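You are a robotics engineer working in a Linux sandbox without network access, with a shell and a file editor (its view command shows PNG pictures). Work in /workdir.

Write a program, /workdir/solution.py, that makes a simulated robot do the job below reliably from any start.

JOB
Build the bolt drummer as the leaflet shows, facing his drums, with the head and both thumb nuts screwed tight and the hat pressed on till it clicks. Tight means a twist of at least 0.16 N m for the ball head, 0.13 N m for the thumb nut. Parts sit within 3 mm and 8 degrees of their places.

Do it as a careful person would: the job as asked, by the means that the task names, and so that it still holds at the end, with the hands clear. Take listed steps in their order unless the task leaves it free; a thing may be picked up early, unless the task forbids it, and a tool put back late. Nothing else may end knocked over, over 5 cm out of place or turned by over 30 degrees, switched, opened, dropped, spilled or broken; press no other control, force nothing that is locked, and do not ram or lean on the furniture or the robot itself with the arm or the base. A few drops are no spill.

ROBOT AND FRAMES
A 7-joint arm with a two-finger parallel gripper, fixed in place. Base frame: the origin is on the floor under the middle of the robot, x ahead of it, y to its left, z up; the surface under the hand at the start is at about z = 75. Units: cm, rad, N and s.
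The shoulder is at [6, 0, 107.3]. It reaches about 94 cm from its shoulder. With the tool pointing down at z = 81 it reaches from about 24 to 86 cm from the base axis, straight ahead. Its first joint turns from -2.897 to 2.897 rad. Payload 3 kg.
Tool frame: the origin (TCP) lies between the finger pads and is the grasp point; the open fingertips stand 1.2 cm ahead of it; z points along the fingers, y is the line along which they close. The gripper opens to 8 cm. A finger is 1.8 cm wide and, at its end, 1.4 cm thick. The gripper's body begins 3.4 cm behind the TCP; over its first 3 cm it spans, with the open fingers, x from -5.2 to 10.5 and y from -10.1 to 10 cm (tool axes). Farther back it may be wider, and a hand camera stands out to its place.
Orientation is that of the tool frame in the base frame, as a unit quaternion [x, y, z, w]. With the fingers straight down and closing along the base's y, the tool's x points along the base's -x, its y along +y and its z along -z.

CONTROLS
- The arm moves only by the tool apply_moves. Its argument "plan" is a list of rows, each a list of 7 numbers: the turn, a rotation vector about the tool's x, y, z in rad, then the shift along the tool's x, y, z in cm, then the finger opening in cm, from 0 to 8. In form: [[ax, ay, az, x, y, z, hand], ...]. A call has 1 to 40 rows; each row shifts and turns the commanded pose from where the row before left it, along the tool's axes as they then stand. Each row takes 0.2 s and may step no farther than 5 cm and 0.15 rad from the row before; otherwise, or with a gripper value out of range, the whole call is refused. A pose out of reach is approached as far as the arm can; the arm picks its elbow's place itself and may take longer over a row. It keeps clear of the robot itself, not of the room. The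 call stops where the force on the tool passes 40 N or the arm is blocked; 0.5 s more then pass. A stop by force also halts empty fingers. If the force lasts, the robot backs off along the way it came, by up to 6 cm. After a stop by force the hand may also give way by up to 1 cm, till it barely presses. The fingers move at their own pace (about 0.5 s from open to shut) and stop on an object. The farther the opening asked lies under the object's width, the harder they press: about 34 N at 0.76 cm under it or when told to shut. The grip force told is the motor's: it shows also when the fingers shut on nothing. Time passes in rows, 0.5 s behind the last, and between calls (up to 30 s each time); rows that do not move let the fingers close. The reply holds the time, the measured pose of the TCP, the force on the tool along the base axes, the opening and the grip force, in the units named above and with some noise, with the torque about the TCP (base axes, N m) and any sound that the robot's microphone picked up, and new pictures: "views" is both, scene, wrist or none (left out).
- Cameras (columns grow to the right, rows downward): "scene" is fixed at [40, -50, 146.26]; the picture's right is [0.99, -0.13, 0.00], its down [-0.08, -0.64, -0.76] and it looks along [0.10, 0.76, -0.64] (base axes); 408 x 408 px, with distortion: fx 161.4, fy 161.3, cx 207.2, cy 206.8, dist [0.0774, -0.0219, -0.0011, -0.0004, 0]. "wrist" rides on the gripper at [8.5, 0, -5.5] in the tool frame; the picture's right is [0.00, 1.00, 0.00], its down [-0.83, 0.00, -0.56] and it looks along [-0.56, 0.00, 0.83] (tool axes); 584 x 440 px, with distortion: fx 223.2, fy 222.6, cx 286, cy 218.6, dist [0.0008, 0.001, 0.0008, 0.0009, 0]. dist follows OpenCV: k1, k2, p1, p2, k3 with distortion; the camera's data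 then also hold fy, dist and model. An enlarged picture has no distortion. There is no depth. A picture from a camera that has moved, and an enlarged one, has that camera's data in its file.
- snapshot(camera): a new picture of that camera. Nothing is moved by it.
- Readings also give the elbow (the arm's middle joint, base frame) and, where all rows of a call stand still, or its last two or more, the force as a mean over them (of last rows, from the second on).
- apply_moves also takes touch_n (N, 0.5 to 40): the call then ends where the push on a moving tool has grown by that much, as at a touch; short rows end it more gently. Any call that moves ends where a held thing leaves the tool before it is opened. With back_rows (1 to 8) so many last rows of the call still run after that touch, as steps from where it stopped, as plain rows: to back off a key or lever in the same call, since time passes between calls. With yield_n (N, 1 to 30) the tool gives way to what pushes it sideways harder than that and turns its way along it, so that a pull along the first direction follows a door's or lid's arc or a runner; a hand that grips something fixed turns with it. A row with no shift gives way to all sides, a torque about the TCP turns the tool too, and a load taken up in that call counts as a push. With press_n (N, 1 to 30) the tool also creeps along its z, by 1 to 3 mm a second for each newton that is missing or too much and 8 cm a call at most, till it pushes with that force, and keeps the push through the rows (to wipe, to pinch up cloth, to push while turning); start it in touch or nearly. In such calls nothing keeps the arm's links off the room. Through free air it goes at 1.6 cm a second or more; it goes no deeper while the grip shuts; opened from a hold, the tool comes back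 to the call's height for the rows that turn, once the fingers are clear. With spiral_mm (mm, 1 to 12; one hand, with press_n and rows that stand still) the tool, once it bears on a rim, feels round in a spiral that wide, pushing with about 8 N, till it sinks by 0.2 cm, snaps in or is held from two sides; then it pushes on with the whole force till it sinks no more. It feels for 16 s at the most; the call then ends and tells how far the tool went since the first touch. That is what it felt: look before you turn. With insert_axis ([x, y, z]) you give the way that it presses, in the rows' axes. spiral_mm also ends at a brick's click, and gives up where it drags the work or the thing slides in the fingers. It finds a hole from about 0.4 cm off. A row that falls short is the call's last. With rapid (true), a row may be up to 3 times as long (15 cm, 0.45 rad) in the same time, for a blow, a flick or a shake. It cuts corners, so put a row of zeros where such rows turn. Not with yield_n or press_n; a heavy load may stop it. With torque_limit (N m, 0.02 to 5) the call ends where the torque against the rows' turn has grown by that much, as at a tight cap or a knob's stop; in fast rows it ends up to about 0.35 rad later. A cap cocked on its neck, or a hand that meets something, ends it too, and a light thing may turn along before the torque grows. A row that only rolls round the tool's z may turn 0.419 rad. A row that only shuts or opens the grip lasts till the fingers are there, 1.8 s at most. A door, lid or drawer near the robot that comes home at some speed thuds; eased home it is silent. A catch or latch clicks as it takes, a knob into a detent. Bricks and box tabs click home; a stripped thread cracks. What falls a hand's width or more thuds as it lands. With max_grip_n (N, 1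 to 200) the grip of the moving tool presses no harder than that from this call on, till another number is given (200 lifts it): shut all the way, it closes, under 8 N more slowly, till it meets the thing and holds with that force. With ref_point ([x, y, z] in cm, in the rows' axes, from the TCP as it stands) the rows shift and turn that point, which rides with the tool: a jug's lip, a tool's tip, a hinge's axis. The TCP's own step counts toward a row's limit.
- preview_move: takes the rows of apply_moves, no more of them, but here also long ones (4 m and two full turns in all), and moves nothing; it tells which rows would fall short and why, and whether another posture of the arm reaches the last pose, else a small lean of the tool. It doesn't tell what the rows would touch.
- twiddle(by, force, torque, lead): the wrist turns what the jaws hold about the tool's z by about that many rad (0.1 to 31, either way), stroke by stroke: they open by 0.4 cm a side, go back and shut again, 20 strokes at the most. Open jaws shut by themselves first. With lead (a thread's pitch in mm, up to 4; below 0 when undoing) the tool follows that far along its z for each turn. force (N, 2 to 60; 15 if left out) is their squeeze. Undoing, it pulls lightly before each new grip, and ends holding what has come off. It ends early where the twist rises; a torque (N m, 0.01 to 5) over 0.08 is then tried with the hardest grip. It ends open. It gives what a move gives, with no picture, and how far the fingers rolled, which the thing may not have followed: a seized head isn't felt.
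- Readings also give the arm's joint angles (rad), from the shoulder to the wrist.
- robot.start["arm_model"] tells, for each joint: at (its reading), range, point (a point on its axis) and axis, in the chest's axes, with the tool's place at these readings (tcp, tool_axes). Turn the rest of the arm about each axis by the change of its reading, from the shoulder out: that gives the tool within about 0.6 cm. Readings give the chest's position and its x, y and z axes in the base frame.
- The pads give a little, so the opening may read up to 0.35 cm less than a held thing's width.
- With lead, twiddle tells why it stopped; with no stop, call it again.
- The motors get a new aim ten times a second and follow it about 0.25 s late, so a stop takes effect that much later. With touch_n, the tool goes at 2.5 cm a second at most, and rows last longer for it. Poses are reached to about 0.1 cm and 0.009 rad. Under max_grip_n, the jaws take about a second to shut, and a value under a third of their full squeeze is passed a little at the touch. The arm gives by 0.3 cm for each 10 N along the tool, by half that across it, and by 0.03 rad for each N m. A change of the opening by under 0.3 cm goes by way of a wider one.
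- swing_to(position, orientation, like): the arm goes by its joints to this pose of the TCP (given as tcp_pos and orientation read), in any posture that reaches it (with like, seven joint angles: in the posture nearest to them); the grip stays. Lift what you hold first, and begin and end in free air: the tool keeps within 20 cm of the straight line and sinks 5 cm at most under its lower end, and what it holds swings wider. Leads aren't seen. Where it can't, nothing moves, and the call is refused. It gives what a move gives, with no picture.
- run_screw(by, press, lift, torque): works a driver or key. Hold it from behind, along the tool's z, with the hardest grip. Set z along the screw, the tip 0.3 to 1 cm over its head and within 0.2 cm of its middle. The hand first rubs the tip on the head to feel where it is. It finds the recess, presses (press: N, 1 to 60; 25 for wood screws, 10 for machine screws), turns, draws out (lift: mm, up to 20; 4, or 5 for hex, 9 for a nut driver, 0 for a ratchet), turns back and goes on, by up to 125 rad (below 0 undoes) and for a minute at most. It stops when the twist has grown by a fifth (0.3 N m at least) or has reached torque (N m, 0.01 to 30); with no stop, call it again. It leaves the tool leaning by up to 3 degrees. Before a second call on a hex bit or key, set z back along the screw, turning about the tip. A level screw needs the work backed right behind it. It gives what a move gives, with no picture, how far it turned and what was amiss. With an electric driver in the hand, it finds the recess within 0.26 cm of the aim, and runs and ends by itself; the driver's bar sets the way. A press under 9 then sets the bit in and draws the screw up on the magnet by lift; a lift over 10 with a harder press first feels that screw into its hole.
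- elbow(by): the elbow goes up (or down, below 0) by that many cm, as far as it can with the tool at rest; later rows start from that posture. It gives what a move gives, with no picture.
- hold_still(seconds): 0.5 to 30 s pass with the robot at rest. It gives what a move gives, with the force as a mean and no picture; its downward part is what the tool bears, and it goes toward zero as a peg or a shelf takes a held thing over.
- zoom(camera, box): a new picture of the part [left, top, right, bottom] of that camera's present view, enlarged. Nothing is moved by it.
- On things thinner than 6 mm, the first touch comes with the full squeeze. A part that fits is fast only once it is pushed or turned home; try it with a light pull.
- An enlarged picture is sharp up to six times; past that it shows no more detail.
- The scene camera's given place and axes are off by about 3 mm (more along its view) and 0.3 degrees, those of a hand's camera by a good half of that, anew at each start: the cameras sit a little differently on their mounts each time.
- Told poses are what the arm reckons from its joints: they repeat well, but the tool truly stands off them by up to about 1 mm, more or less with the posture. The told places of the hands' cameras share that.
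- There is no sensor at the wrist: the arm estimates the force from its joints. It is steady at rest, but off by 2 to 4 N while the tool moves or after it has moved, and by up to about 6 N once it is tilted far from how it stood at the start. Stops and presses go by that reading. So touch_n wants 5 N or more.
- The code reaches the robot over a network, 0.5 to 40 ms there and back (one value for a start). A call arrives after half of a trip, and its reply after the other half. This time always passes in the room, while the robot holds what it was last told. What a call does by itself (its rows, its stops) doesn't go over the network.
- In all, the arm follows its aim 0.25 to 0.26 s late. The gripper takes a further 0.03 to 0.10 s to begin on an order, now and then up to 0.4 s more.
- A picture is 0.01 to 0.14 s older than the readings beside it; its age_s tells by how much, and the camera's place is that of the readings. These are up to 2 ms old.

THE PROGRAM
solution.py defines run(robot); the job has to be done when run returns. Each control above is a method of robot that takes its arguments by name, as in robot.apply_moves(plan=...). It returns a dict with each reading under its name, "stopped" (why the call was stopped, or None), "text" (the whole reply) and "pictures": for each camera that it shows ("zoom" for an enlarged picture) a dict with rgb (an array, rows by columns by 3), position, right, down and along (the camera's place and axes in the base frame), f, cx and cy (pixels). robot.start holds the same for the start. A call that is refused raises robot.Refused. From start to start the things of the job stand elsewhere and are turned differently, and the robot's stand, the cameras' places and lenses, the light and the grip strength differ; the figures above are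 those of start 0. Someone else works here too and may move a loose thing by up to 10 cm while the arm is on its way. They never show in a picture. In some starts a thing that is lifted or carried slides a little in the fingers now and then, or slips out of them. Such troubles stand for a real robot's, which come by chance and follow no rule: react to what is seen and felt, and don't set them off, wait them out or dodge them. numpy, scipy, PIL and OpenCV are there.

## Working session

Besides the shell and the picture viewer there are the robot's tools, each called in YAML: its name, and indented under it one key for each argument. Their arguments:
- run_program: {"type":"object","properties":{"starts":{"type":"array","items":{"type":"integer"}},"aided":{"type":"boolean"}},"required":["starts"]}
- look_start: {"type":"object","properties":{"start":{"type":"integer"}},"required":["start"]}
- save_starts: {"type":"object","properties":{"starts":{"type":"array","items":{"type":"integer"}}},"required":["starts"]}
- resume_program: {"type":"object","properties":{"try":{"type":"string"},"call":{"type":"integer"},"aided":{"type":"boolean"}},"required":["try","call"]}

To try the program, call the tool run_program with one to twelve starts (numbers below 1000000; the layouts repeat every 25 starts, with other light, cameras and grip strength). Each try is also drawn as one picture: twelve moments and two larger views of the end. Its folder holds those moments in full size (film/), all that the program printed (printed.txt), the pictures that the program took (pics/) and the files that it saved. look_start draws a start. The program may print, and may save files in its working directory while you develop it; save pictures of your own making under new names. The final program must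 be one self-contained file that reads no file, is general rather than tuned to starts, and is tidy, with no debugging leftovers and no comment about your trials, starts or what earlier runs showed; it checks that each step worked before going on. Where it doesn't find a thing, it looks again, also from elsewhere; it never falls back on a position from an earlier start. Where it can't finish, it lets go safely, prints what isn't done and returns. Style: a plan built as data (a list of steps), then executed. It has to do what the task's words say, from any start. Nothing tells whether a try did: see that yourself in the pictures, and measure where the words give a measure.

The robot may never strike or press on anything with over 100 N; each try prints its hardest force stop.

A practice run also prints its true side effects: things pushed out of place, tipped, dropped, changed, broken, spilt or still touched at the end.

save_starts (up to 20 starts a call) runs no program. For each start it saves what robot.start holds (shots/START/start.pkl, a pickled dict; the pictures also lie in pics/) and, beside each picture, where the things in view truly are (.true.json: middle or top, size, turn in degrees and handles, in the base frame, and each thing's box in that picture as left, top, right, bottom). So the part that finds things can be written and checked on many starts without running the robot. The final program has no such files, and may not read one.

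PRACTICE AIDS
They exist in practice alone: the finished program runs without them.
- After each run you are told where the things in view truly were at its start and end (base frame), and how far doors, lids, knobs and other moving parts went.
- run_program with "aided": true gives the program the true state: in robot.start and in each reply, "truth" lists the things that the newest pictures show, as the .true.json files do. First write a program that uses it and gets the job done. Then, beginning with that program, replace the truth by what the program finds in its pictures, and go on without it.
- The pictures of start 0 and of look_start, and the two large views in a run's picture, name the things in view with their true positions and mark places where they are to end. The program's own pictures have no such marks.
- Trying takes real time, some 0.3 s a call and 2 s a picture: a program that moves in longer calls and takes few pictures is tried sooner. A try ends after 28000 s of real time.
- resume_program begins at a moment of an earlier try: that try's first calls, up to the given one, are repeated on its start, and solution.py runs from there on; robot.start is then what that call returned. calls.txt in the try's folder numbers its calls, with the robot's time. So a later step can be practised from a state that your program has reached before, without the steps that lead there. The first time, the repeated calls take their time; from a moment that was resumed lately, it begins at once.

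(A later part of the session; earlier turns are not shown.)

```bash
cd /workdir; cat src/a_head.py src/c_parts.py
```

```text
"""Builds the bolt drummer. Lengths are in cm, angles in rad, poses are 4 x 4 matrices."""
from collections import Counter
from contextlib import suppress
from dataclasses import dataclass
from functools import cache, cached_property
from itertools import cycle, groupby, product
from typing import NamedTuple

import cv2
import numpy as np
from scipy.optimize import linear_sum_assignment
from scipy.spatial import ConvexHull, KDTree
from scipy.spatial.transform import Rotation

X, Y, Z = np.eye(3)
deg = np.radians


# ---------------------------------------------------------------- poses

def shift(x=0.0, y=0.0, z=0.0):
    pose = np.eye(4)
    pose[:3, 3] = x, y, z
    return pose


def turn(vector):
    """The pose that turns by a rotation vector."""
    pose = np.eye(4)
    pose[:3, :3] = cv2.Rodrigues(np.asarray(vector, float))[0]
    return pose


def frame(x, y, z, origin):
    pose = np.eye(4)
    pose[:3] = np.stack([x, y, z, origin], 1)
    return pose


def inverse(pose):
    return frame(*pose[:3, :3], -pose[:3, 3] @ pose[:3, :3])


def carry(pose, points):
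    return np.asarray(points, float) @ pose[:3, :3].T + pose[:3, 3]


def placed(pose, origin):
    """The same orientation at another place."""
    return frame(*pose[:3, :3].T, origin)


def turn_between(a, b):
    """The rotation vector from pose a to pose b, in a's axes."""
    return Rotation.from_matrix(a[:3, :3].T @ b[:3, :3]).as_rotvec()


def length(v):
    return np.sqrt(np.sum(np.square(v), axis=-1))


def unit(v):
    return v / np.maximum(length(v), 1e-9)[..., None]


def angle(a, b):
    return float(np.arccos(np.clip(unit(a) @ unit(b), -1, 1)))


def wrap(a):
    return (a + np.pi) % (2 * np.pi) - np.pi


def aligning(a, b):
    """The shortest turn that takes direction a to direction b."""
    axis = np.cross(a, b)
    if length(axis) < 1e-6:
        axis = np.cross(a, X if abs(a[0]) < 0.9 else Y)
    return turn(unit(axis) * angle(a, b))


def downward(heading, origin, lean=0.0):
    """The tool pointing down, its camera looking toward heading; lean lifts the fingers that way."""
    return shift(*origin) @ turn(Z * heading) @ turn(Y * (np.pi - lean))


def corners(x, y, z):
    return np.array([(a, b, c) for a in x for b in y for c in z], float)


# ---------------------------------------------------------------- the kit

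class Pinch(NamedTuple):
    """Where the pads may take a part."""
    middle: tuple
    way: np.ndarray  # of closing
    width: float
    cost: float = 0.0
    skew: float = 0.0  # how far the part, lying on its side, turns as the fingers close


@dataclass(eq=False)
class Kind:
    """A kind of part. Its origin is the middle of its foot; its z runs up its bore."""
    shape: Shape
    pinches: list
    rests: list  # its directions that may point down when it lies loose
    handles: tuple = ()  # more pinches, good enough to move it to a better place
    stands: tuple = ()  # those that it may be put down with, where they are not its first two rests
    falls: tuple = ()  # more rests, that it only takes after a fall
    tips: tuple = ()  # directions to hold it down with so that it topples to a handier rest, the best first
    sides: int = 0  # how many turns about z look alike; 0 where it is round
    flips: bool = False  # whether it is alike either way up
    warm: bool = False  # whether it is of brass or red
    pale_top: bool = False  # whether only the colour tells its top from its copper foot
    squeeze: float = 20.0  # the grip to carry it with

    @cached_property
    def trunk(self):
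        """Points on its main body."""
        return self.shape.solids[0].skin(1)

    @cached_property
    def height(self):
        return float(self.trunk[:, 2].max())

    @cached_property
    def alike(self):
        """The turns that leave it as it was."""
        count = self.sides or 24
        turns = [turn(Z * 2 * np.pi * i / count) for i in range(count)]
        return np.array(turns + [self.flip @ t for t in turns if self.flips])

    @cached_property
    def mouth(self):
        """The height of its bore's lower end."""
        return 0.0 if self.sides else float(self.shape.skin[np.hypot(*self.shape.skin[:, :2].T) < 0.9, 2].min())

    @cached_property
    def flip(self):
        return shift(z=self.height) @ turn(X * np.pi)

    @cache
    def postures(self, down):
        """The ways it may lie with that direction down on a level ground at height 0, its body over the origin."""
        lying = aligning(np.array(down, float), -Z)
        middle = carry(lying, Z * self.height / 2)
        lying = shift(-middle[0], -middle[1], -carry(lying, self.shape.skin)[:, 2].min()) @ lying
        repeats = self.sides if down[:2] == (0, 0) else 1 + (self.flips and down[2] == 0)
        count = int(np.ceil(min(16 * self.shape.radius, 36) / repeats)) if repeats else 1
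        return [turn(Z * 2 * np.pi * i / (count * max(repeats, 1))) @ lying for i in range(count)]


UP, OVER, SIDE = (0, 0, -1), (0, 0, 1), (1, 0, 0)


def mirrored(x, y, z):
    return (x, y, z), (-x, y, z)


def sleeve(inner, outer, height, bevel, **traits):
    return Kind(Shape(tube(inner, outer, height, bevel)), [Pinch(Z * (height - min(0.45, 0.35 * height)), X, 2 * outer)],
                [UP, SIDE], [Pinch(Z * height / 2, Z, height, 1)], flips=True, **traits)


def cymbal(radius):
    shape = Shape(Lathe((0.345, 0.3), (0.7, 0.3), (radius, 0), (radius, 0.15), (0.7, 0.44), (0.345, 0.46)))
    return Kind(shape, [Pinch(Z * 0.07, X, 2 * radius)], [UP, OVER], tips=((1, 0, -0.25),), warm=True)


def leg(side):
    hip, knee, ankle = (side * np.array(p) for p in ((0.45, -0.8, 0.6), (1.4, -3.01, 0.81), (1.7, -3.33, -2.55)))
    foot = Block(side * corners((1.45, 1.98), (-4.2, -3.05), (-2.96, -2.6)))
    return [Rod(hip, knee, 0.23), Rod(knee, ankle, 0.23), foot]


def drumming_arm(side):
    shoulder, elbow, hand, butt, tip = (side * np.array(p) for p in (
        (0.88, 0, 0.62), (2.6, -0.41, -0.99), (2.4, -2.6, -0.58), (2.24, -2.18, -0.39), (3.63, -5.14, -1.58)))
    return [Rod(shoulder, elbow, 0.195), Rod(elbow, hand, 0.195), Rod(shoulder, shoulder, 0.28),
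            Rod(hand, hand, 0.31), Rod(butt, tip, 0.11)]


def limb_pinches(rods):
    """Pinches across single rods."""
    return [Pinch(rod.a + share * (rod.b - rod.a), way, 2 * rod.radius, 1.5) for rod in rods for share in (0.3, 0.75)
            for way in ring(np.zeros(3), unit(rod.b - rod.a), 1, 0.35)[0][:9]]


LEGS, ARMS = both_sides(leg), both_sides(drumming_arm)
KIT = {
    "brass sleeve": sleeve(0.345, 0.6, 2.5, 0.03, warm=True),
    "steel sleeve": sleeve(0.345, 0.6, 4.6, 0.03),
    "tall sleeve": sleeve(0.345, 0.6, 6.6, 0.03),
    "coil spring": sleeve(0.45, 0.685, 3.0, 0.07),
    "felt washer": sleeve(0.345, 0.7, 0.8, 0, warm=True, squeeze=8),
    "wide washer": Kind(Shape(tube(0.44, 1.5, 0.25, 0)), [Pinch(Z * 0.12, X, 3.0)], [UP], flips=True),
    "small cymbal": cymbal(1.7),
    "large cymbal": cymbal(2.4),
    "thumb nut": Kind(
        Shape(Lathe((0.335, 0), (0.84, 0), (0.89, 0.15), (0.89, 0.95), (0.84, 1.1), (0.335, 1.1))),
        [Pinch(Z * 0.7, X, 1.78)], [UP, SIDE], flips=True),
    "long nut": Kind(
        Shape(hexagon(1.7, 3.0, deg(30)), bore=nut_bore(0.44, 3.0, 0.08)),
        [Pinch(Z * 2.55, X, 1.7), Pinch(Z * 2.55, Y, 1.96, 0.5), Pinch(Z * 1.5, Y, 1.96, 0.6)],
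        [UP, SIDE], [Pinch((0.4, 0, 1.5), Z, 3.0, 1 + 3 * abs(skew), skew) for skew in deg([-24, -12, 0, 12, 24])]
        + [Pinch(Z * 2.2, Y, 1.96, 1 + 3 * abs(skew), skew) for skew in deg([-31, -26, -14, 14, 26, 31])],
        sides=6, flips=True),
    "ball bearing": Kind(
        Shape(tube(0.85, 2.0, 1.2, 0.06), tube(1.2, 1.6, 1.2, 0)),
        [Pinch(Z * 0.6, X, 4.0)], [UP, SIDE], stands=(SIDE, (1, 0, 0.13)), flips=True),
    "copper drum": Kind(
        Shape(Lathe((0, 0), (1.33, 0), (1.33, 1.4), (1.39, 1.4), (1.39, 1.6), (0, 1.6))),
        [Pinch(Z * 1.1, X, 2.78)], [UP, SIDE, OVER], pale_top=True),
    "six-sided drum": Kind(
        Shape(hexagon(2.7, 1.4, deg(30)), Lathe((0, 1), (1.31, 1), (1.31, 1.6), (0, 1.6))),
        [Pinch(Z * 0.9, X, 2.7), Pinch(Z * 0.9, Y, 3.12, 0.6)], [UP, SIDE, OVER], sides=6),
    "leg nut": Kind(
        Shape(hexagon(1.9, 1.2, deg(30)), *LEGS, bore=nut_bore(0.44, 1.2, 0.08)),
        [Pinch(Z * 0.65, X, 1.9)], [(0, 0.75, -1), UP, (0, 0.33, -1), (0, 1.1, -1), (0, -0.1, 1)],
        [Pinch((0, -3.05, 0.4), X, 3.36, 0.6), Pinch((0, -3.6, -2.78), X, 3.96, 1), *limb_pinches(LEGS[:2] + LEGS[3:5])],
        stands=((0, 0.75, -1),), falls=(*mirrored(1, 0.18, 0.1), (0, -1, 0.28)), sides=1,
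        tips=((0, 1, -0.3), *mirrored(0.55, 0.5, -0.66), (0, -0.6, -1), *mirrored(1, 0.1, 0.4))),
    "arm nut": Kind(
        Shape(hexagon(1.7, 1.1), *ARMS, bore=nut_bore(0.44, 1.1, 0.08)),
        [Pinch(Z * 0.6, Y, 1.7), Pinch((0, -1.2, -0.84), X, 5.55, 0.3)],
        [(0, 1.05, -1), (0, 0.11, -1), (0, 0.5, -1), (0, -0.5, 1)],
        limb_pinches(ARMS[:2] + ARMS[5:7]), stands=((0, 1.05, -1),), sides=1,
        falls=(OVER, (0, 1, 0), *mirrored(0.72, 0.41, 0.56), *mirrored(0.5, 1, 0)),
        tips=((0, 1, -0.35), *mirrored(1, 1, -0.6), (0, -1, -0.58))),
    "ball head": Kind(
        Shape(Rod((0, 0, 1.5), (0, 0, 1.5), 1.25), Lathe((0.42, 0), (0.7, 0), (0.7, 1), (0.42, 1)),
              Lathe((0, 2), (0.72, 2), (0.72, 2.52), (0.25, 2.52), (0.25, 2.85), (0.17, 3.05), (0, 3.05)),
              bore=Lathe((0.26, 2.52), (1, 2.52), (1, 3), (0.26, 3))),
        [Pinch(Z * 1.5, X, 2.5)], [UP, (1, 0, -0.2), (1, 0, 1.1)],
        [Pinch(Z * 1.5, unit(X + Z * slope), 2.5, 0.5) for slope in (-0.5, -0.35, -0.2, 0.2, 0.35, 0.5)]),
    "hat": Kind(
        Shape(Lathe((0, 0), (1.5, 0), (1.5, 0.16), (0.805, 0.16), (0.805, 1.06), (0.705, 1.16), (0, 1.16))),
        [Pinch(Z * 0.75, X, 1.61), Pinch(Z * 0.08, X, 3.0, 0.5)], [UP, (1, 0, 0.75), OVER],
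        tips=((1, 0, -0.55), (1, 0, 0.75))),
}


@dataclass(eq=False)
class Part:
    name: str
    pose: np.ndarray
    support: float = 0.0  # the share of its outline that was seen
    proof: float = 0.0  # the length of that in cm, less what chance would give

    @property
    def worth(self):
        return self.proof * self.support

    @property
    def certain(self):
        return self.support > 0.4 and self.proof > 8

    @property
    def kind(self):
        return KIT[self.name]

    @property
    def body(self):
        return self.kind.shape, self.pose

    @property
    def middle(self):
        return carry(self.pose, Z * self.kind.height / 2)


# ---------------------------------------------------------------- the work place
# All is reckoned in the frame of the blue board: from its middle, x to the right, y toward the leaflet.

DESK, BOARD, PLATE = 75.0, 75.6, 76.6  # heights
FRONT = -21.7  # the desk's near edge
HERE = np.eye(4)


def post(x, y, radius, top):
    """A steel post with a threaded tip."""
    neck = top - 2 * radius - 0.58
    return Lathe((0, PLATE), (radius - 0.015, PLATE), (radius - 0.015, neck), (radius, neck), (radius, top - radius / 2),
                 (radius - 0.1, top), (0, top), at=shift(x, y))


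def cradle(side):
    wall = [(x, 0.7 + side[0] * y, z) for x in (-1.8, 1.8)
            for y, z in ((0.66, PLATE), (0.94, PLATE), (0.94, 77.43), (0.78, 77.43), (0.66, 77.25))]
    roller = Lathe((0, -0.2), (0.3, -0.2), (0.3, 1.6), (0, 1.6), at=shift(side[0] * 1.43, 0, 76.93) @ turn(-X * deg(90)))
    pin = Lathe((0, PLATE), (0.285, PLATE), (0.285, 80.08), (0.195, 80.2), (0, 80.2), at=shift(side[0] * 4.2, 3))
    return [Block(wall), roller, pin]


def peg(x, y, radius, shoulder, top):
    """A wooden peg; a part rests on its shoulder."""
    foot = [(2.1 * radius, BOARD), (2.1 * radius, shoulder)] if shoulder > BOARD else []
    profile = (0, BOARD), *foot, (radius, shoulder), (radius, top - 0.1), (radius - 0.08, top), (0, top)
    return Shape(Lathe(*profile, at=shift(x, y)))


PLATE_BLOCK = Block(np.vstack([corners((-10, 10), (-1, 11), (BOARD, PLATE - 0.08)),
                               corners((-9.92, 9.92), (-0.92, 10.92), (PLATE,))]))
IRONS = [post(0, 8.8, 0.4, 86.6), post(-8.21, 6.6, 0.3, 83.46), post(8.21, 6.6, 0.3, 84.49), *both_sides(cradle)]
PLINTH = Shape(PLATE_BLOCK, *IRONS)
PEGS = [(-28.5, 10, 0.38, 78.8, 79.6), (-20, 10, 0.38, BOARD, 76.4), (-14.5, 10, 0.36, BOARD, 76.2),
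        (15, 10, 0.37, 76.8, 77.35), (21.5, 10, 0.38, BOARD, 76.4), (27.5, 10, 0.28, 77.0, 77.4),
        (-29, 1, 0.28, 77.0, 77.4), (-21.5, 2.5, 0.28, BOARD, 76.4), (-15, 2.5, 0.28, BOARD, 76.4),
        (27.5, 1.5, 0.38, 77.6, 78.4), (20.5, -3.5, 0.28, BOARD, 76.4), (-27, -7.5, 0.28, 77.0, 77.4),
        (-7.5, -7, 0.27, 76.4, 76.8), (9, -7, 0.28, BOARD, 76.4)]
RACK = Shape(*(box((23.7, 27.3), y, (BOARD, 76.4)) for y in ((-10.45, -10.15), (-8.85, -8.55))),
             *(box(x, (-10.2, -8.8), (BOARD, 76.25)) for x in ((23.8, 24.35), (26.65, 27.2))))
FITTINGS = [(shape, HERE) for shape in (*map(Shape, IRONS), *(peg(*p) for p in PEGS), RACK)]
GROUND = [box((-150, 58), (FRONT, 80), (60, DESK)), box((-34, 34), (-14.5, 14.5), (DESK, BOARD)), PLATE_BLOCK]
BASE = Shape(*GROUND[1:], *IRONS, *(peg(*p).solids[0] for p in PEGS))
NEIGHBOURS = [Block([(x, y, z) for x in (-5.2, 35.7) for y, z in ((15.6, DESK), (30.8, 101.5), (45, 101.5), (45, DESK))]),
              box((-42, -5), (22, 37), (DESK, 78.5)),  # the leaflet, then the keyboard,
              box((36, 54), (8.7, 31), (DESK, 77.7)),  # the scale and what stands behind them
              box((-150, 60), (37, 80), (DESK, 130))]


def ground_under(points, margin=0.0):
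    x, y = np.abs(points[..., 0]) - margin, points[..., 1]
    on_plate, on_board = (x < 10) & (np.abs(y - 5) < 6 + margin), (x < 34) & (np.abs(y) < 14.5 + margin)
    return np.where(on_plate, PLATE, np.where(on_board, BOARD, DESK))


# ---------------------------------------------------------------- the hand, in the tool's frame

def pad_edges(opening):
    """The edges of the finger pads that the wrist camera sees."""
    lines = [[(0.9, 0.953, 0.7), (0.9, 0.949, -0.6)], [(0.9, 1.35, -0.706), (0.9, 1.0, -0.706)],
             [(0.8, 0.811, -0.712), (-0.8, 0.811, -0.712)], [(-0.86, 0.75, -0.671), (-0.86, 0.1, -0.671)],
             [(0.765, 0.1, 0.96), (0.765, 1.3, 0.96)]]
    return Shape(*[Wire(*(line + Y * opening / 2) * (1, side, 1)) for line in lines for side in (-1, 1)])


@cache
def fingers(opening):
    finger = np.vstack([corners((-0.9, 0.9), (0, 1.4), (1.2,)), corners((-0.92, 0.92), (0, 1.5), (-0.7,)),
                        corners((-1.1, 1.1), (0.3, 2.8), (-3.4,))])
    return Shape(*[Block((finger + Y * opening / 2) * (1, side, 1)) for side in (-1, 1)])


def slab(half_width, *profile):
    return Block([(x, y, z) for x, z in profile for y in (-half_width, half_width)])


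HAND = [slab(10.2, *((side * x, z) for side in (-1, 1) for x, z in ((1.7, -3.4), (2.2, -5), (2.7, -11)))),
        slab(1.7, (-5.3, -4.4), (-2, -4.4), (-2, -11), (-5.3, -11)),
        slab(2.3, (9.4, -4.8), (7.4, -6.2), (9.1, -8.5), (11, -7.2)),
        slab(2.3, (2, -9), (7.6, -6.4), (9.1, -8.5), (2, -12)),
        Block(np.vstack([ring(Z * z, Z, 5.2, 4)[0] for z in (-11, -27)]))]
```

```bash
cd /workdir; cat src/j_build.py
```

```text
# ---------------------------------------------------------------- handling the parts

HARDEST = 200  # grip
SIDESTEPS = [(-6.5, 0, -1), (0, 6, -1), (0, -6, -1), (4, 0, -4)]  # to a second place to look from, in the tool's axes
SECOND_LOOKS = [(-4, -5, 8), (4, -5, 8)]  # from a post's tip
NUDGES = [(0, 0), (0.1, 0), (-0.1, 0), (0, 0.1), (0, -0.1)]  # tries at a post, along and across the camera's view


class Hold(NamedTuple):
    """A part in the fingers."""
    name: str
    pose: np.ndarray  # in the tool's frame
    width: float
    pinch: tuple

    @property
    def kind(self):
        return KIT[self.name]

    @property
    def load(self):
        cloud = self.kind.shape.cloud
        return [Block(carry(self.pose, corners(*zip(cloud.min(0), cloud.max(0)))))]


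class Handler:
    """Picks parts up and puts them down."""

    def __init__(self, arm, bench):
        self.arm, self.bench, self.hold, self.shunned, self.last_seen = arm, bench, None, [], None

    def planner(self, name, part=None):
        return Planner(KIT[name], self.bench.room(part), self.arm.shoulder, self.shunned)

    def look_twice(self, near, points):
        """Views of some points from a place to the side of a tool pose, and then from that pose."""
        arm, room, load, views = self.arm, self.bench.room(), self.hold.load if self.hold else (), []
        fars = [shift(z=3) @ near @ shift(*step) for step in SIDESTEPS]
        fars = [shift(z=max(room.headroom(far, 8, 1.2), room.rise(far, load, 1.5))) @ far for far in fars]
        for pose in fars[np.argmin(np.minimum(arm.strain(fars), 9) + (0, 0.8, 0.8, 1.5))], near:
            arm.travel(pose, room, load)
            views.append(arm.look(points))
        return views

    def fetch(self, name, seat):
        """Takes a loose part in a grasp that suits its seat; where there is none, it first lays the part otherwise."""
        for _ in range(4):
            if self.arm.crooked:
                self.arm.straighten()
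            part = self.bench.find(name, self.last_seen)
            self.last_seen = part.middle
            move, opening = self.approach(part, seat)
            self.pick(part, move.grasp, opening)
            if move.seat is seat:
                return
            self.park(move.seat)
        raise Setback("it can't be laid so as to suit its seat")

    def plan(self, part, seat):
        return self.planner(part.name, part).plan(part.pose, seat)

    def approach(self, part, seat):
        """Goes over a part and measures it there; tells the move to make with it, and the opening to take it with."""
        arm, move = self.arm, self.plan(part, seat)
        for _ in range(3):
            arm.opening = min(move.grasp.span + 2.5, 8) if move else 8.0
            near = shift(z=5) @ part.pose @ move.grasp.pose if move else self.bench.stations(part.middle, [Z * 8])[0]
            self.inspect(part, near)
            planner = self.planner(part.name, part)
            for again in (False, True):
                move = self.plan(part, seat) if again else move
                opening = move and planner.opening(part, move.grasp)
                if opening and np.abs(shift(z=5) @ part.pose @ move.grasp.pose - near)[:3, :3].max() < 0.3:
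                    return move, opening
            if move is None:
                break
        raise Setback("there is no way to take it")

    def inspect(self, part, near):
        """Measures a loose part anew from close by; where it is not there, it is struck off."""
        bench, shape = self.bench, part.kind.shape
        views = self.look_twice(near, about(carry(part.pose, shape.centre), shape.radius + 1))
        covers = FITTINGS + bench.bodies(part)
        swept = sweep(shape, [part.pose], views, (1.2 * X, 1.2 * Y), 0.1, covers)
        seen = likelier(*(settled(part.name, pose, views, covers, 0.25) for pose in (part.pose, swept)))
        for names, share in (([part.name], 1), (sorted(set(bench.unbuilt) - {part.name}), 1 / 3)):
            rivals = judged(guesses_about(part.middle, views, names, share), views, covers, 3)
            seen = likelier(seen, rivals[0]) if rivals else seen
        still_there = fit(seen.kind.shape, seen.pose, views[1:], loose(0.001, 0.001), 0.01, covers).support > 0.22
        if not (still_there and believable(seen, views, covers)):
            bench.strike_off(part)
            raise Setback("it is not where it was seen")
        if seen.name != part.name:
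            bench.strike_off(part)
            self.last_seen = bench.enter(seen)
            raise Setback(f"that is a {seen.name}")
        part.pose, part.support, part.proof = seen.pose, seen.support, seen.proof

    def pick(self, part, grasp, opening):
        arm, tool = self.arm, part.pose @ grasp.pose
        arm.opening = opening
        arm.move(shift(z=5) @ tool, shift(z=2.5) @ tool, pace=2.0)
        arm.settle(shift(z=2.5) @ tool)
        arm.feel(tool, 0.3)
        self.shunned.append(tool)
        if length(arm.tool[:3, 3] - tool[:3, 3]) > 0.25:
            raise Setback("the fingers met something on their way down")
        arm.grip(0, max_grip_n=part.kind.squeeze)
        if arm.shut or not grasp.width - 0.5 < arm.width < grasp.width + 0.35:
            arm.grip(opening)
            raise Setback("the fingers did not close on it")
        self.shunned.pop()
        self.bench.loose.remove(part)
        x, _, z = carry(inverse(arm.tool) @ tool, grasp.pinch) - grasp.pinch
        self.hold = Hold(part.name, shift(x, 0, z) @ inverse(grasp.closed), grasp.width, grasp.pinch)
        arm.rise(1.5, pace=0.5)
        self.check_hold()

    def check_hold(self):
        if self.arm.shut:
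            self.hold, self.last_seen = None, self.arm.tool[:3, 3]
            raise Setback("it slipped from the fingers")

    def measure_hold(self, view):
        """Settles how the part lies in the fingers, where it may have slid or swung."""
        tool, shape = self.arm.tool, self.hold.kind.shape
        pose, pinch, across = tool @ self.hold.pose, carry(tool, self.hold.pinch), tool[:3, 1]
        down, level = across * across[2] - Z, np.cross(across, Z)
        swung = [shift(*0.35 * down) @ nudged(pose, pinch, np.append(across * swing, np.zeros(3)))
                 for swing in np.arange(-0.7, 0.71, 0.07)]
        starts = pose, sweep(shape, swung, [view], [0.45 * down], 0.08), sweep(shape, [pose], [view], [0.6 * level], 0.08)
        freedom = loose((0.02, 0.06, 0.02), (0.1, 0.05, 0.1), tool)
        match = likelier(*(fit(shape, start, [view], freedom, 0.2, pivot=pinch) for start in starts), margin=1.5)
        if match.support > 0.2:
            self.hold = self.hold._replace(pose=inverse(tool) @ match.pose)

    def measure_post(self, views, tip):
        """Moves the arm's origin so that the post or stud with that tip is where the views show it."""
        shape, pose = next((part.body for part in self.bench.built if gap_to(tip, [part.body]) < 0.1), (PLINTH, HERE))
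        covers = [body for body in self.bench.bodies() if body[0] is not shape]
        views[-1].covers.append((self.hold.kind.shape, self.arm.tool @ self.hold.pose))
        swept = sweep(shape, [pose], views, (0.6 * X, 0.6 * Y), 0.06, covers)
        match = likelier(*(fit(shape, start, views, loose(0.001, 0.1), 0.15, covers, tip) for start in (pose, swept)))
        if match.support > 0.15:
            self.arm.origin = self.arm.origin @ shift(*(carry(match.pose @ inverse(pose), tip) - tip)[:2])

    def seating(self, seat, near=None):
        """The tool's pose with the held part on a seat, and how far above that to let go."""
        seat = seat._replace(slack=seat.slack + 0.3)
        _, pose, height = self.planner(self.hold.name).put(self.hold.pose, self.hold.width, seat, near)
        if pose is None:
            raise Setback("it lies in the fingers so that it can't be put there")
        return pose @ inverse(self.hold.pose), height

    def aim(self, seat):
        """Carries the part over a seat and measures both; tells their seating."""
        kind, tool = self.hold.kind, self.seating(seat, self.arm.tool if self.over(seat) else None)[0]
        trunk = carry(seat.pose, kind.trunk)
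        tip, over = np.append(trunk.mean(0)[:2], trunk[:, 2].min() + seat.lead), shift(z=seat.lead + seat.slack + 1.6)
        views = self.look_twice(over @ tool, np.vstack([about(tip, 2.2), carry(over @ seat.pose, kind.shape.cloud)]))
        self.check_hold()
        self.measure_hold(views[1])
        if seat.lead:
            self.measure_post(views, tip)
        return self.seating(seat, tool)

    def over(self, seat):
        return length((self.arm.tool @ self.hold.pose - seat.pose)[:2, 3]) < 1

    def enter(self, seat):
        """Brings the held part onto the end of its post; tells their seating."""
        arm = self.arm
        for nudge in NUDGES:
            tool, height = self.aim(seat)
            along = unit((arm.camera(tool).eye - tool[:3, 3]) * (1, 1, 0))
            tool = shift(*nudge[0] * along + nudge[1] * np.cross(Z, along)) @ tool
            arm.move(shift(z=seat.lead + 1.6) @ tool, shift(z=seat.lead + 0.4) @ tool, pace=1.0)
            arm.settle(shift(z=seat.lead + 0.4) @ tool)
            arm.feel(shift(z=max(seat.lead - 0.7, height)) @ tool, 0.12)
            self.check_hold()
            if arm.tool[2, 3] - tool[2, 3] < seat.lead - min(0.42, 0.55 * seat.lead):
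                return tool, height
            arm.move(shift(z=seat.lead + 1.6) @ tool, pace=1.0)
        raise Setback("it does not go onto its post")

    def let_go(self):
        """Opens the fingers and lifts them a little."""
        self.arm.grip(self.arm.width + LETTING_GO + 0.08)
        self.hold = None
        self.arm.rise(1.5, pace=0.5)

    def park(self, seat):
        """Puts the held part down on the board; one that is to topple there counts as missing."""
        tool, height = self.aim(seat)
        self.arm.move(shift(z=seat.slack + 1.6) @ tool)
        self.arm.feel(shift(z=height + 0.03) @ tool, 0.15)
        self.check_hold()
        part = Part(self.hold.name, self.arm.tool @ self.hold.pose)
        self.bench.loose += [] if seat.slack else [part]
        self.last_seen = part.middle
        self.let_go()

    def set_down(self):
        """Puts the held part down on a free place of the board, however it lies in the fingers."""
        arm, room, hold = self.arm, self.bench.room(), self.hold
        spots = self.planner(hold.name).free_spots()
        cloud = carry(placed(arm.tool, np.zeros(3)) @ hold.pose, hold.kind.shape.cloud)
        tool = placed(arm.tool, -np.append(cloud.mean(0)[:2], cloud[:, 2].min() + 0.2))
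        tools = [shift(*spot) @ turn(Z * yaw) @ tool for spot in spots for yaw in np.arange(-3, 3, 0.5)]
        heights = np.array([room.headroom(tool, hold.width + LETTING_GO) for tool in tools])
        best = np.argmin(np.minimum(arm.strain(tools), 9) + 3 * heights)
        arm.travel(shift(z=heights[best] + 2) @ tools[best], room, hold.load)
        arm.feel(shift(z=heights[best]) @ tools[best], 0.2)
        self.last_seen = arm.tool[:3, 3]
        self.let_go()

    def recover(self):
        """Leaves the hand empty and clear of everything."""
        for _ in range(3):
            with suppress(Setback):
                if self.hold:
                    self.check_hold()
                    self.set_down()
                return self.arm.rise(max(self.bench.room().headroom(self.arm.tool, self.arm.width, 2.0), 3.0))
            with suppress(Setback):
                self.arm.straighten()


# ---------------------------------------------------------------- building

class Thread(NamedTuple):
    pitch: float
    entry: float  # how far above its seat the part takes
    grip: float  # how far above its seat the fingers turn it
    spare: float  # turns beyond its seat that quick strokes may go
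    stroke: float  # the length of the strokes that tighten it
    strokes: int  # how many of them are made in one go
    twist: float  # what the wrist is to feel at their end


class Step(NamedTuple):
    action: str  # a method of Builder
    name: str  # of the part
    seat: Seat
    thread: Thread = None


class Builder(Handler):
    """Carries out steps."""

    def __init__(self, arm, bench):
        super().__init__(arm, bench)
        self.part = None  # the step's part, once it is on its post

    def do(self, step):
        self.part, self.shunned, self.last_seen = None, [], None
        for _ in range(7):
            try:
                return getattr(self, step.action)(step)
            except Setback as setback:
                print(f"{step.name}: {setback}")
                self.recover()
        raise Failure(f"the {step.name} could not be put on")

    def put_on(self, name, seat):
        """Fetches a part and lets it down its post, unless that is done."""
        if not self.part:
            self.fetch(name, seat)
            tool, height = self.enter(seat)
            self.arm.feel(shift(z=height + 0.03) @ tool, 0.3)
            self.leave(Part(name, tool @ self.hold.pose))

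    def leave(self, part):
        self.part = part
        self.bench.built.append(part)
        self.let_go()

    def take_back(self, trouble, seen=True):
        """Counts the step's part as loose again, or as missing."""
        self.bench.built.remove(self.part)
        self.bench.loose += [self.part] * seen
        self.part, self.last_seen = None, self.part.middle
        raise Setback(trouble)

    def gauge(self, seat):
        """Measures the step's part on its post, from elsewhere if need be; tells how far it is above a seat."""
        arm, part, shape = self.arm, self.part, self.part.kind.shape
        arm.rise(max(seat.pose[2, 3] + seat.lead + part.kind.height + 2.5 - arm.tool[2, 3], 1.0))
        points = np.vstack([about(carry(shift(z=z) @ seat.pose, shape.centre), shape.radius) for z in (0, seat.lead)])
        covers = FITTINGS + self.bench.bodies(part)
        rest = shift(*carry(seat.pose, Z * part.kind.height / 2) - part.middle) @ part.pose
        yaws = np.arange(-0.5, 0.51, 0.1) if part.kind.sides else [0]
        guesses = [shift(z=seat.lead / 2) @ rest @ turn(Z * yaw) for yaw in yaws]
        freedom = loose((0.02, 0.02, 0.08), (0.03, 0.03, 0.15))
        for station in None, *self.bench.stations(seat.pose[:3, 3] + seat.lead * Z, SECOND_LOOKS):
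            if station is not None:
                self.bench.visit(station)
            view = arm.look(points)
            swept = sweep(shape, guesses, [view], [Z * (seat.lead / 2 + 0.3)], 0.06, covers)
            match = likelier(*(fit(shape, pose, [view], freedom, 0.15, covers, pose[:3, 3]) for pose in (rest, swept)))
            if match.support > 0.22:
                part.pose = match.pose
                return part.middle[2] - carry(rest, Z * part.kind.height / 2)[2]
        self.take_back("it is not on its post", seen=False)

    def slide_on(self, step):
        self.put_on(step.name, step.seat)
        if abs(self.gauge(step.seat)) > 0.3:
            self.take_back("it does not lie on its seat")
        if self.part.kind.sides == 1 and length(turn_between(step.seat.pose, self.part.pose)) > deg(4.5):
            self.take_back("it has turned on its way down")

    def press_on(self, step):
        arm = self.arm
        if not self.part:
            self.fetch(step.name, step.seat)
            arm.clicked = False
            tool, _ = self.enter(step.seat)
            self.press(shift(z=-0.8) @ tool)
            self.leave(Part(step.name, tool @ self.hold.pose))
        self.gauge(step.seat)
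        if not arm.clicked:
            top = self.bench.stations(carry(step.seat.pose, Z * self.part.kind.height), [Z * 1.2])[0]
            arm.opening = 0.0
            arm.travel(shift(z=1.5) @ top, self.bench.room())
            self.press(shift(z=-0.8) @ top)
            arm.rise(2.0)
        if not arm.clicked:
            raise Setback("it has not clicked")

    def press(self, limit):
        """Goes down in small steps till something clicks or bears hard, or down to a limit."""
        arm = self.arm
        free = arm.reading["ft_force"][2]
        for _ in range(int((arm.tool[2, 3] - limit[2, 3]) / 0.1)):
            if arm.clicked or arm.reading["ft_force"][2] - free > 20:
                return
            arm.run_rows(arm.rows(arm.tool, shift(z=-0.1) @ arm.tool, 1.0))

    def screw_on(self, step):
        seat, thread = step.seat, step.thread
        self.put_on(step.name, Seat(shift(z=thread.entry) @ seat.pose, seat.lead - thread.entry))
        height = self.gauge(seat)
        wrench = Wrench(self.arm, self.bench.room(self.part), self.part, seat.pose[2, 3] + thread.grip)
        wrench.take_up(self.bench.room())
        wrench.run_down(2 * np.pi * ((thread.entry if height > 0.3 else max(height, 0)) / thread.pitch + thread.spare))
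        tight = wrench.tighten(thread)
        self.arm.rise(1.5, pace=0.5)
        if not tight:
            raise Setback("it is not yet tight")
        if self.gauge(seat) > 0.25:
            raise Setback("it binds above its seat")


class Wrench:
    """The upright hand turning a part on its post, stroke by stroke, within the angle that is free for it."""

    def __init__(self, arm, room, part, z):
        self.arm, width = arm, part.kind.pinches[0].width
        self.shut, self.opened = max(width - 1.0, 0), width + 0.6
        out = part.pose[:3, 3] - arm.shoulder
        tools = [downward(np.arctan2(out[1], out[0]) - roll, (*part.pose[:2, 3], z)) for roll in np.arange(-3.2, 1.7, 0.05)]
        free = np.isfinite(arm.strain(tools)) & [room.headroom(tool, self.opened, 0.15) <= 0 for tool in tools]
        runs = [list(run) for is_free, run in groupby(range(len(tools)), free.__getitem__) if is_free]
        run = max(runs, key=len, default=[])
        if len(run) < 8:
            raise Failure(f"there is no room to turn the {part.name}")
        spare = max((len(run) - 60) // 2, 0)
        self.start, self.angle = tools[run[spare]], 0.05 * (len(run) - 1 - 2 * spare)

    def take_up(self, room):
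        self.arm.opening = self.opened
        self.arm.travel(shift(z=3) @ self.start, room)
        self.arm.settle(shift(z=3) @ self.start)
        self.arm.grip(self.opened, max_grip_n=HARDEST)
        self.arm.feel(self.start, 0.3)
        self.arm.settle(self.start)

    def roll(self, by, opening, pace=0.4):
        count = int(np.ceil(abs(by) / pace))
        return [[0, 0, by / count, 0, 0, 0, opening]] * count

    def forth(self, by):
        """Grips, bears down a little, and turns."""
        return [[0] * 6 + [self.shut], [0] * 5 + [0.06, self.shut], *self.roll(by, self.shut)]

    def release(self):
        return [[0] * 6 + [self.opened]] * 2

    def back(self, by):
        return [[0] * 5 + [-0.06, self.opened], *self.roll(-by, self.opened), [0] * 6 + [self.opened]]

    def run(self, rows):
        if not self.arm.run_rows(rows):
            self.arm.grip(self.opened)
            raise Setback(self.arm.reading["stopped"])

    def run_down(self, angle):
        count = max(int(np.ceil(angle / self.angle)), 0)
        for _ in range(count):
            self.run(self.forth(angle / count) + [[0] * 6 + [self.shut]] + self.release() + self.back(angle / count))

    def twist(self, stroke):
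        """Makes a stroke; tells the twist that the wrist is rid of when the fingers open."""
        self.run([[0] * 6 + [self.shut], *self.roll(stroke, self.shut, 0.1)])
        held = self.arm.reading["ft_torque"][2]
        self.run(self.release())
        return held - self.arm.reading["ft_torque"][2]

    def tighten(self, thread):
        """Turns on till the part has twice held against its twist; tells whether it came to that."""
        twists, turned = [], 0.0
        for _ in range(thread.strokes):
            if turned + thread.stroke > self.angle:
                self.run(self.roll(-turned, self.opened))
                turned = 0.0
            twists.append(self.twist(thread.stroke))
            turned += thread.stroke
            if sum(felt >= thread.twist for felt in twists) >= 2:
                return True
        return False
```

```bash
cd /workdir; cat src/i_plan.py src/k_job.py
```

```text
# ---------------------------------------------------------------- planning how to move a part

PAD_POINTS = [(0, 0.2, 0), (0, 0.5, 0.05), (0, 0.8, 0.2),  # where on a pad a part may lie: x, z and cost
              (0.3, 0.7, 0.25), (-0.3, 0.7, 0.25), (0.58, 0.88, 0.6), (-0.58, 0.88, 0.6)]
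PAD_EDGE_POINTS = [(0, 0.6, 0), (0, 1.0, 0.6), (0.68, 1.0, 0.9), (-0.68, 1.0, 0.9)]
CLEARANCES = [(1.6, 0.3, 0), (1.4, 0.1, 0.3), (2.6, 0.1, 0.4),  # spare opening, distance to be kept, and cost
              (0.7, 0.1, 0.8), (0.6, 0.01, 2.5)]
LETTING_GO = 0.8  # how far the fingers open to let go


class Seat(NamedTuple):
    """Where a part is to be put."""
    pose: np.ndarray
    lead: float = 0.0  # how far above that it first meets its post
    slack: float = 0.0

    @property
    def drop(self):
        """How far it may slide down by itself."""
        return max(self.lead - 1.0, 0.1) + self.slack


class Grasp(NamedTuple):
    pose: np.ndarray  # of the tool as it comes, in the part's frame
    closed: np.ndarray  # the same, once the part has settled between the fingers
    pinch: tuple  # where between the pads it is then, in the tool's frame
    width: float
    span: float  # what the fingers must go round
    cost: float


class Picks(NamedTuple):
    """The grasps that may suit a part where it lies."""
    grasps: list
    bounds: np.ndarray  # the least that each may cost
    best: callable  # tells for an index the true cost, and the grasp at the best of the part's like sides


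class Move(NamedTuple):
    cost: float
    grasp: Grasp
    seat: Seat


def grasps_at(kind, pinches, pad_points):
    grasps = []
    for middle, way, width, cost, skew in pinches:
        span = width / np.cos(skew) + 2 * abs(np.tan(skew))
        for side in (1, -1) if kind.sides == 1 else (1,):
            across = shift(*middle) @ aligning(Y, side * way)
            skewed = shift(*middle) @ turn(X * skew) @ shift(*np.negative(middle))
            for pitch, (x, z, pad_cost) in product(deg(np.arange(0, 360, 7.5)), pad_points):
                closed = across @ turn(Y * pitch) @ shift(-x, 0, -z)
                grasps.append(Grasp(skewed @ closed, closed, (x, 0, z), width, span, cost + pad_cost))
    return grasps


@cache
def sure_grasps(kind):
    return grasps_at(kind, kind.pinches, PAD_POINTS)


@cache
def all_grasps(kind):
    return sure_grasps(kind) + grasps_at(kind, kind.handles, PAD_EDGE_POINTS)


def cheapest(bounds, cost_of, enough):
    """The least (cost, index, detail) by cost_of, trying indices in the order of lower bounds for their costs."""
    best = np.inf, None, None
    for index in np.argsort(bounds):
        if bounds[index] >= best[0] or not enough:
            break
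        cost, detail = cost_of(index)
        enough -= np.isfinite(cost)
        best = (cost, index, detail) if cost < best[0] else best
    return best


class Planner:
    """Finds grasps that suit both where a part lies and where it goes; room is all but that part."""

    def __init__(self, kind, room, shoulder, shunned=()):
        self.kind, self.room, self.shoulder, self.shunned = kind, room, shoulder, shunned
        self.corners = np.vstack([block.faces.reshape(-1, 3) for block in HAND[:3]])
        self.corners = np.vstack([np.unique(self.corners, axis=0), corners((-0.9, 0.9), (-1.5, 1.5), (1.2,))])

    def bounds(self, tools, drop=0.0):
        """The least that some tool poses cost: for their lean, the arm's strain and their height over the ground."""
        lean, bounds = np.arccos(np.clip(-tools[..., 2, 2], -1, 1)), np.full(tools.shape[:-2], np.inf)
        tools, fair = tools[lean < deg(65)], lean < deg(65)
        points = self.corners @ tools[:, :3, :3].transpose(0, 2, 1) + tools[:, None, :3, 3]
        low = np.maximum((ground_under(points) + 0.1 - points[..., 2]).max(-1, initial=0), 0)
        bounds[fair] = np.where(low > drop, np.inf, Posture(tools, self.shoulder).strain + (lean[fair] / 0.6) ** 2)
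        return bounds

    def pick_cost(self, tool, grasp, room):
        """What a pick costs for its tightness, and the opening to come down with."""
        cost = sum(1.5 for other in self.shunned if np.abs(other - tool).max() < 0.4)
        if not (room.touches(tool, fingers(round(grasp.span + 0.3, 1)).solids, 0.08)
                or self.room.touches(tool, fingers(round(grasp.width - 0.1, 1)).solids, 0.05)):
            for spare, margin, tightness in CLEARANCES:
                if grasp.span + spare <= 8.2 and room.headroom(tool, min(grasp.span + spare, 8), margin) <= 0:
                    return cost + tightness, min(grasp.span + spare, 8)
        return np.inf, None

    def opening(self, part, grasp):
        """The opening to come down with for a grasp; None where it can't be taken."""
        tool = part.pose @ grasp.pose
        if np.isfinite(self.bounds(tool[None])[0]):
            return self.pick_cost(tool, grasp, self.room.plus(part.body))[1]

    def put_cost(self, tool, width, seat):
        """What putting a part costs for how far above its seat the hand must stop, and that height."""
        height = self.room.headroom(tool, width + LETTING_GO, 0.12)
        if height <= seat.drop:
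            height = max(height, self.room.rise(tool, fingers(round(width, 1)).solids, 0.12))
        return (height * (0.3 if self.kind.sides else 0.12) if height <= seat.drop else np.inf), height

    def best_put(self, tools, bounds, width, seat):
        def cost_of(i):
            cost, height = self.put_cost(tools[i], width, seat)
            return bounds[i] + cost, height
        return cheapest(bounds, cost_of, 5)

    def put(self, held, width, seat, near=None):
        """For a part held so: the cost, its pose on the seat and the height to let go at. Near is a tool pose to keep to."""
        poses = seat.pose @ self.kind.alike
        tools = poses @ inverse(held)
        bounds = self.bounds(tools, seat.drop)
        if near is not None:
            bounds += 3 * np.minimum(np.abs(tools - near)[:, :3, :3].max((1, 2)), 0.3)
        cost, index, height = self.best_put(tools, bounds, width, seat)
        return cost, None if index is None else poses[index], height

    def options(self, pose, tools, drop=0.0):
        """Some tool poses in the part's frame (rows), on a part in all its like poses (columns), and their bounds."""
        tools = (pose @ self.kind.alike)[None] @ np.reshape(tools, (-1, 1, 4, 4))
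        return tools, self.bounds(tools, drop)

    def picks(self, pose, grasps):
        tools, bounds = self.options(pose, [grasp.pose for grasp in grasps])
        bounds += np.array([[grasp.cost] for grasp in grasps])
        fair, room = np.flatnonzero(np.isfinite(bounds).any(1)), self.room.plus((self.kind.shape, pose))

        @cache
        def best(index):
            g = fair[index]
            cost, i, _ = cheapest(bounds[g], lambda i: (bounds[g, i] + self.pick_cost(tools[g, i], grasps[g], room)[0], 0), 5)
            alike = self.kind.alike[i or 0]
            return cost, grasps[g]._replace(pose=alike @ grasps[g].pose, closed=alike @ grasps[g].closed)

        return Picks([grasps[g] for g in fair], bounds[fair].min(1), best)

    def floor(self, picks, seat):
        """The least that a move with one of some picks to a seat may cost."""
        bounds = self.options(seat.pose, [grasp.closed for grasp in picks.grasps], seat.drop)[1]
        return (picks.bounds + bounds.min(1)).min(initial=np.inf)

    def move(self, picks, seat):
        """The best move with one of some picks straight to a seat, or None."""
        tools, bounds = self.options(seat.pose, [grasp.closed for grasp in picks.grasps], seat.drop)

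        def cost_of(g):
            putting = self.best_put(tools[g], bounds[g], picks.grasps[g].width, seat)[0]
            picking, grasp = picks.best(g) if np.isfinite(putting) else (np.inf, None)
            return picking + putting, grasp

        cost, _, grasp = cheapest(picks.bounds + bounds.min(1), cost_of, 25)
        return grasp and Move(cost, grasp, seat)

    def free_spots(self):
        """Some places on the board with room for the part, the best first."""
        grid = np.stack(np.meshgrid(np.arange(-30, 31, 1.5), np.arange(-11, 12, 1.5), [BOARD]), -1).reshape(-1, 3)
        free = np.minimum(KDTree(self.room.points[:, :2]).query(grid[:, :2])[0], PLATE_BLOCK.distance(grid + 0.5 * Z))
        worth = np.where(free > self.kind.shape.radius + 1, np.minimum(free, 7), -np.inf)
        worth -= np.abs(length((grid - self.shoulder)[:, :2]) - 62) / 6
        spots = []
        for _ in range(3):
            spots.append(grid[worth.argmax()])
            worth[length(grid - spots[-1]) < 10] -= 10
        return spots

    def stops(self, downs, slack=0.0):
        """Seats on free places for the part with one of some directions down."""
        return [Seat(shift(*spot) @ posture, slack=slack) for spot in self.free_spots()
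                for postures in map(self.kind.postures, downs) for posture in postures[::1 + len(postures) // 14]]

    def detour(self, picks, seat):
        """The best first move of two that take the part to a seat by way of a free place, at the cost of both."""
        stops = self.stops(self.kind.stands or self.kind.rests[:2])
        onward = [self.picks(stop.pose, sure_grasps(self.kind)) for stop in stops]

        def cost_of(i):
            first = self.move(picks, stops[i])
            second = first and self.move(onward[i], seat)
            return (first.cost + second.cost, first) if second else (np.inf, None)

        floors = np.array([self.floor(picks, stop) + self.floor(again, seat) for stop, again in zip(stops, onward)])
        cost, _, first = cheapest(floors, cost_of, 3)
        return first and first._replace(cost=cost)

    def toppling(self, picks, down):
        """The best move that lets the part go on a free place, just over the board, with that direction down."""
        stops = self.stops([down], slack=2.5)

        def cost_of(i):
            move = self.move(picks, stops[i])
            return move.cost if move else np.inf, move

        return cheapest([self.floor(picks, stop) for stop in stops], cost_of, 3)[2]

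    def plan(self, pose, seat):
        """The next move to make with a part that is to go to a seat, or None."""
        direct = self.move(self.picks(pose, sure_grasps(self.kind)), seat)
        if direct and direct.cost < 6:
            return direct
        picks = self.picks(pose, all_grasps(self.kind))
        detour = self.detour(picks, seat)
        if direct or detour:
            return detour if not direct or detour and detour.cost + 1 < direct.cost else direct
        return next(filter(None, (self.toppling(picks, down) for down in self.kind.tips)), None)


# ---------------------------------------------------------------- the job

def on(support, z, name, yaw=0.0, action="slide_on", thread=None):
    """The step that puts a part over a post or pin (x, y, top) down to height z."""
    x, y, top = support
    return Step(action, name, Seat(shift(x, y, z) @ turn(Z * yaw), top - z - KIT[name].mouth), thread)


CENTRE_POST, LEFT_POST, RIGHT_POST = (0, 8.8, 86.6), (-8.21, 6.6, 83.46), (8.21, 6.6, 84.49)
LEFT_PIN, RIGHT_PIN, CROWN = (-4.2, 3, 80.2), (4.2, 3, 80.2), (0, 8.8, 88.25)
HEAD_THREAD = Thread(pitch=0.125, entry=0.5, grip=1.75, spare=0.6, stroke=0.29, strokes=16, twist=0.17)
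NUT_THREAD = Thread(pitch=0.1, entry=0.66, grip=1.42, spare=1.0, stroke=0.09, strokes=30, twist=0.135)

PLAN = [  # in the leaflet's order
    on(LEFT_PIN, PLATE, "brass sleeve"),
    on(RIGHT_PIN, PLATE, "brass sleeve"),
    on(CENTRE_POST, PLATE, "long nut"),
    Step("slide_on", "ball bearing", Seat(shift(0, 1.3, 78.73) @ turn(X * deg(90)), 0.7)),
    on(CENTRE_POST, 79.6, "wide washer"),
    on(RIGHT_PIN, 79.1, "six-sided drum"),
    on(LEFT_PIN, 79.1, "copper drum"),
    on(CENTRE_POST, 79.85, "leg nut", yaw=deg(1)),  # tightening the head turns both nuts back a little
    on(RIGHT_POST, PLATE, "tall sleeve"),
    on(LEFT_POST, PLATE, "steel sleeve"),
    on(CENTRE_POST, 81.05, "coil spring"),
    on(LEFT_POST, 80.9, "small cymbal"),
    on(CENTRE_POST, 84.08, "arm nut", yaw=deg(2)),
    on(RIGHT_POST, 82.9, "large cymbal"),
    on(LEFT_POST, 81.35, "felt washer"),
    on(CENTRE_POST, 85.2, "ball head", action="screw_on", thread=HEAD_THREAD),
    on(LEFT_POST, 81.83, "small cymbal"),
    on(CROWN, 87.72, "hat", action="press_on"),
    on(LEFT_POST, 82.27, "thumb nut", action="screw_on", thread=NUT_THREAD),
    on(RIGHT_POST, 83.37, "thumb nut", action="screw_on", thread=NUT_THREAD),
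]


def run(robot):
    arm, steps = Arm(robot), list(PLAN)
    builder = Builder(arm, Bench(arm, [step.name for step in steps]))
    try:
        builder.bench.find_board()
        while steps:
            builder.do(steps[0])
            steps.pop(0)
        print("The drummer is built.")
    except (Failure, Setback) as reason:
        print(f"Stopped: {reason}. Not done: {', '.join(step.name for step in steps)}.")
    builder.recover()
    with suppress(Setback):
        arm.straighten()
```

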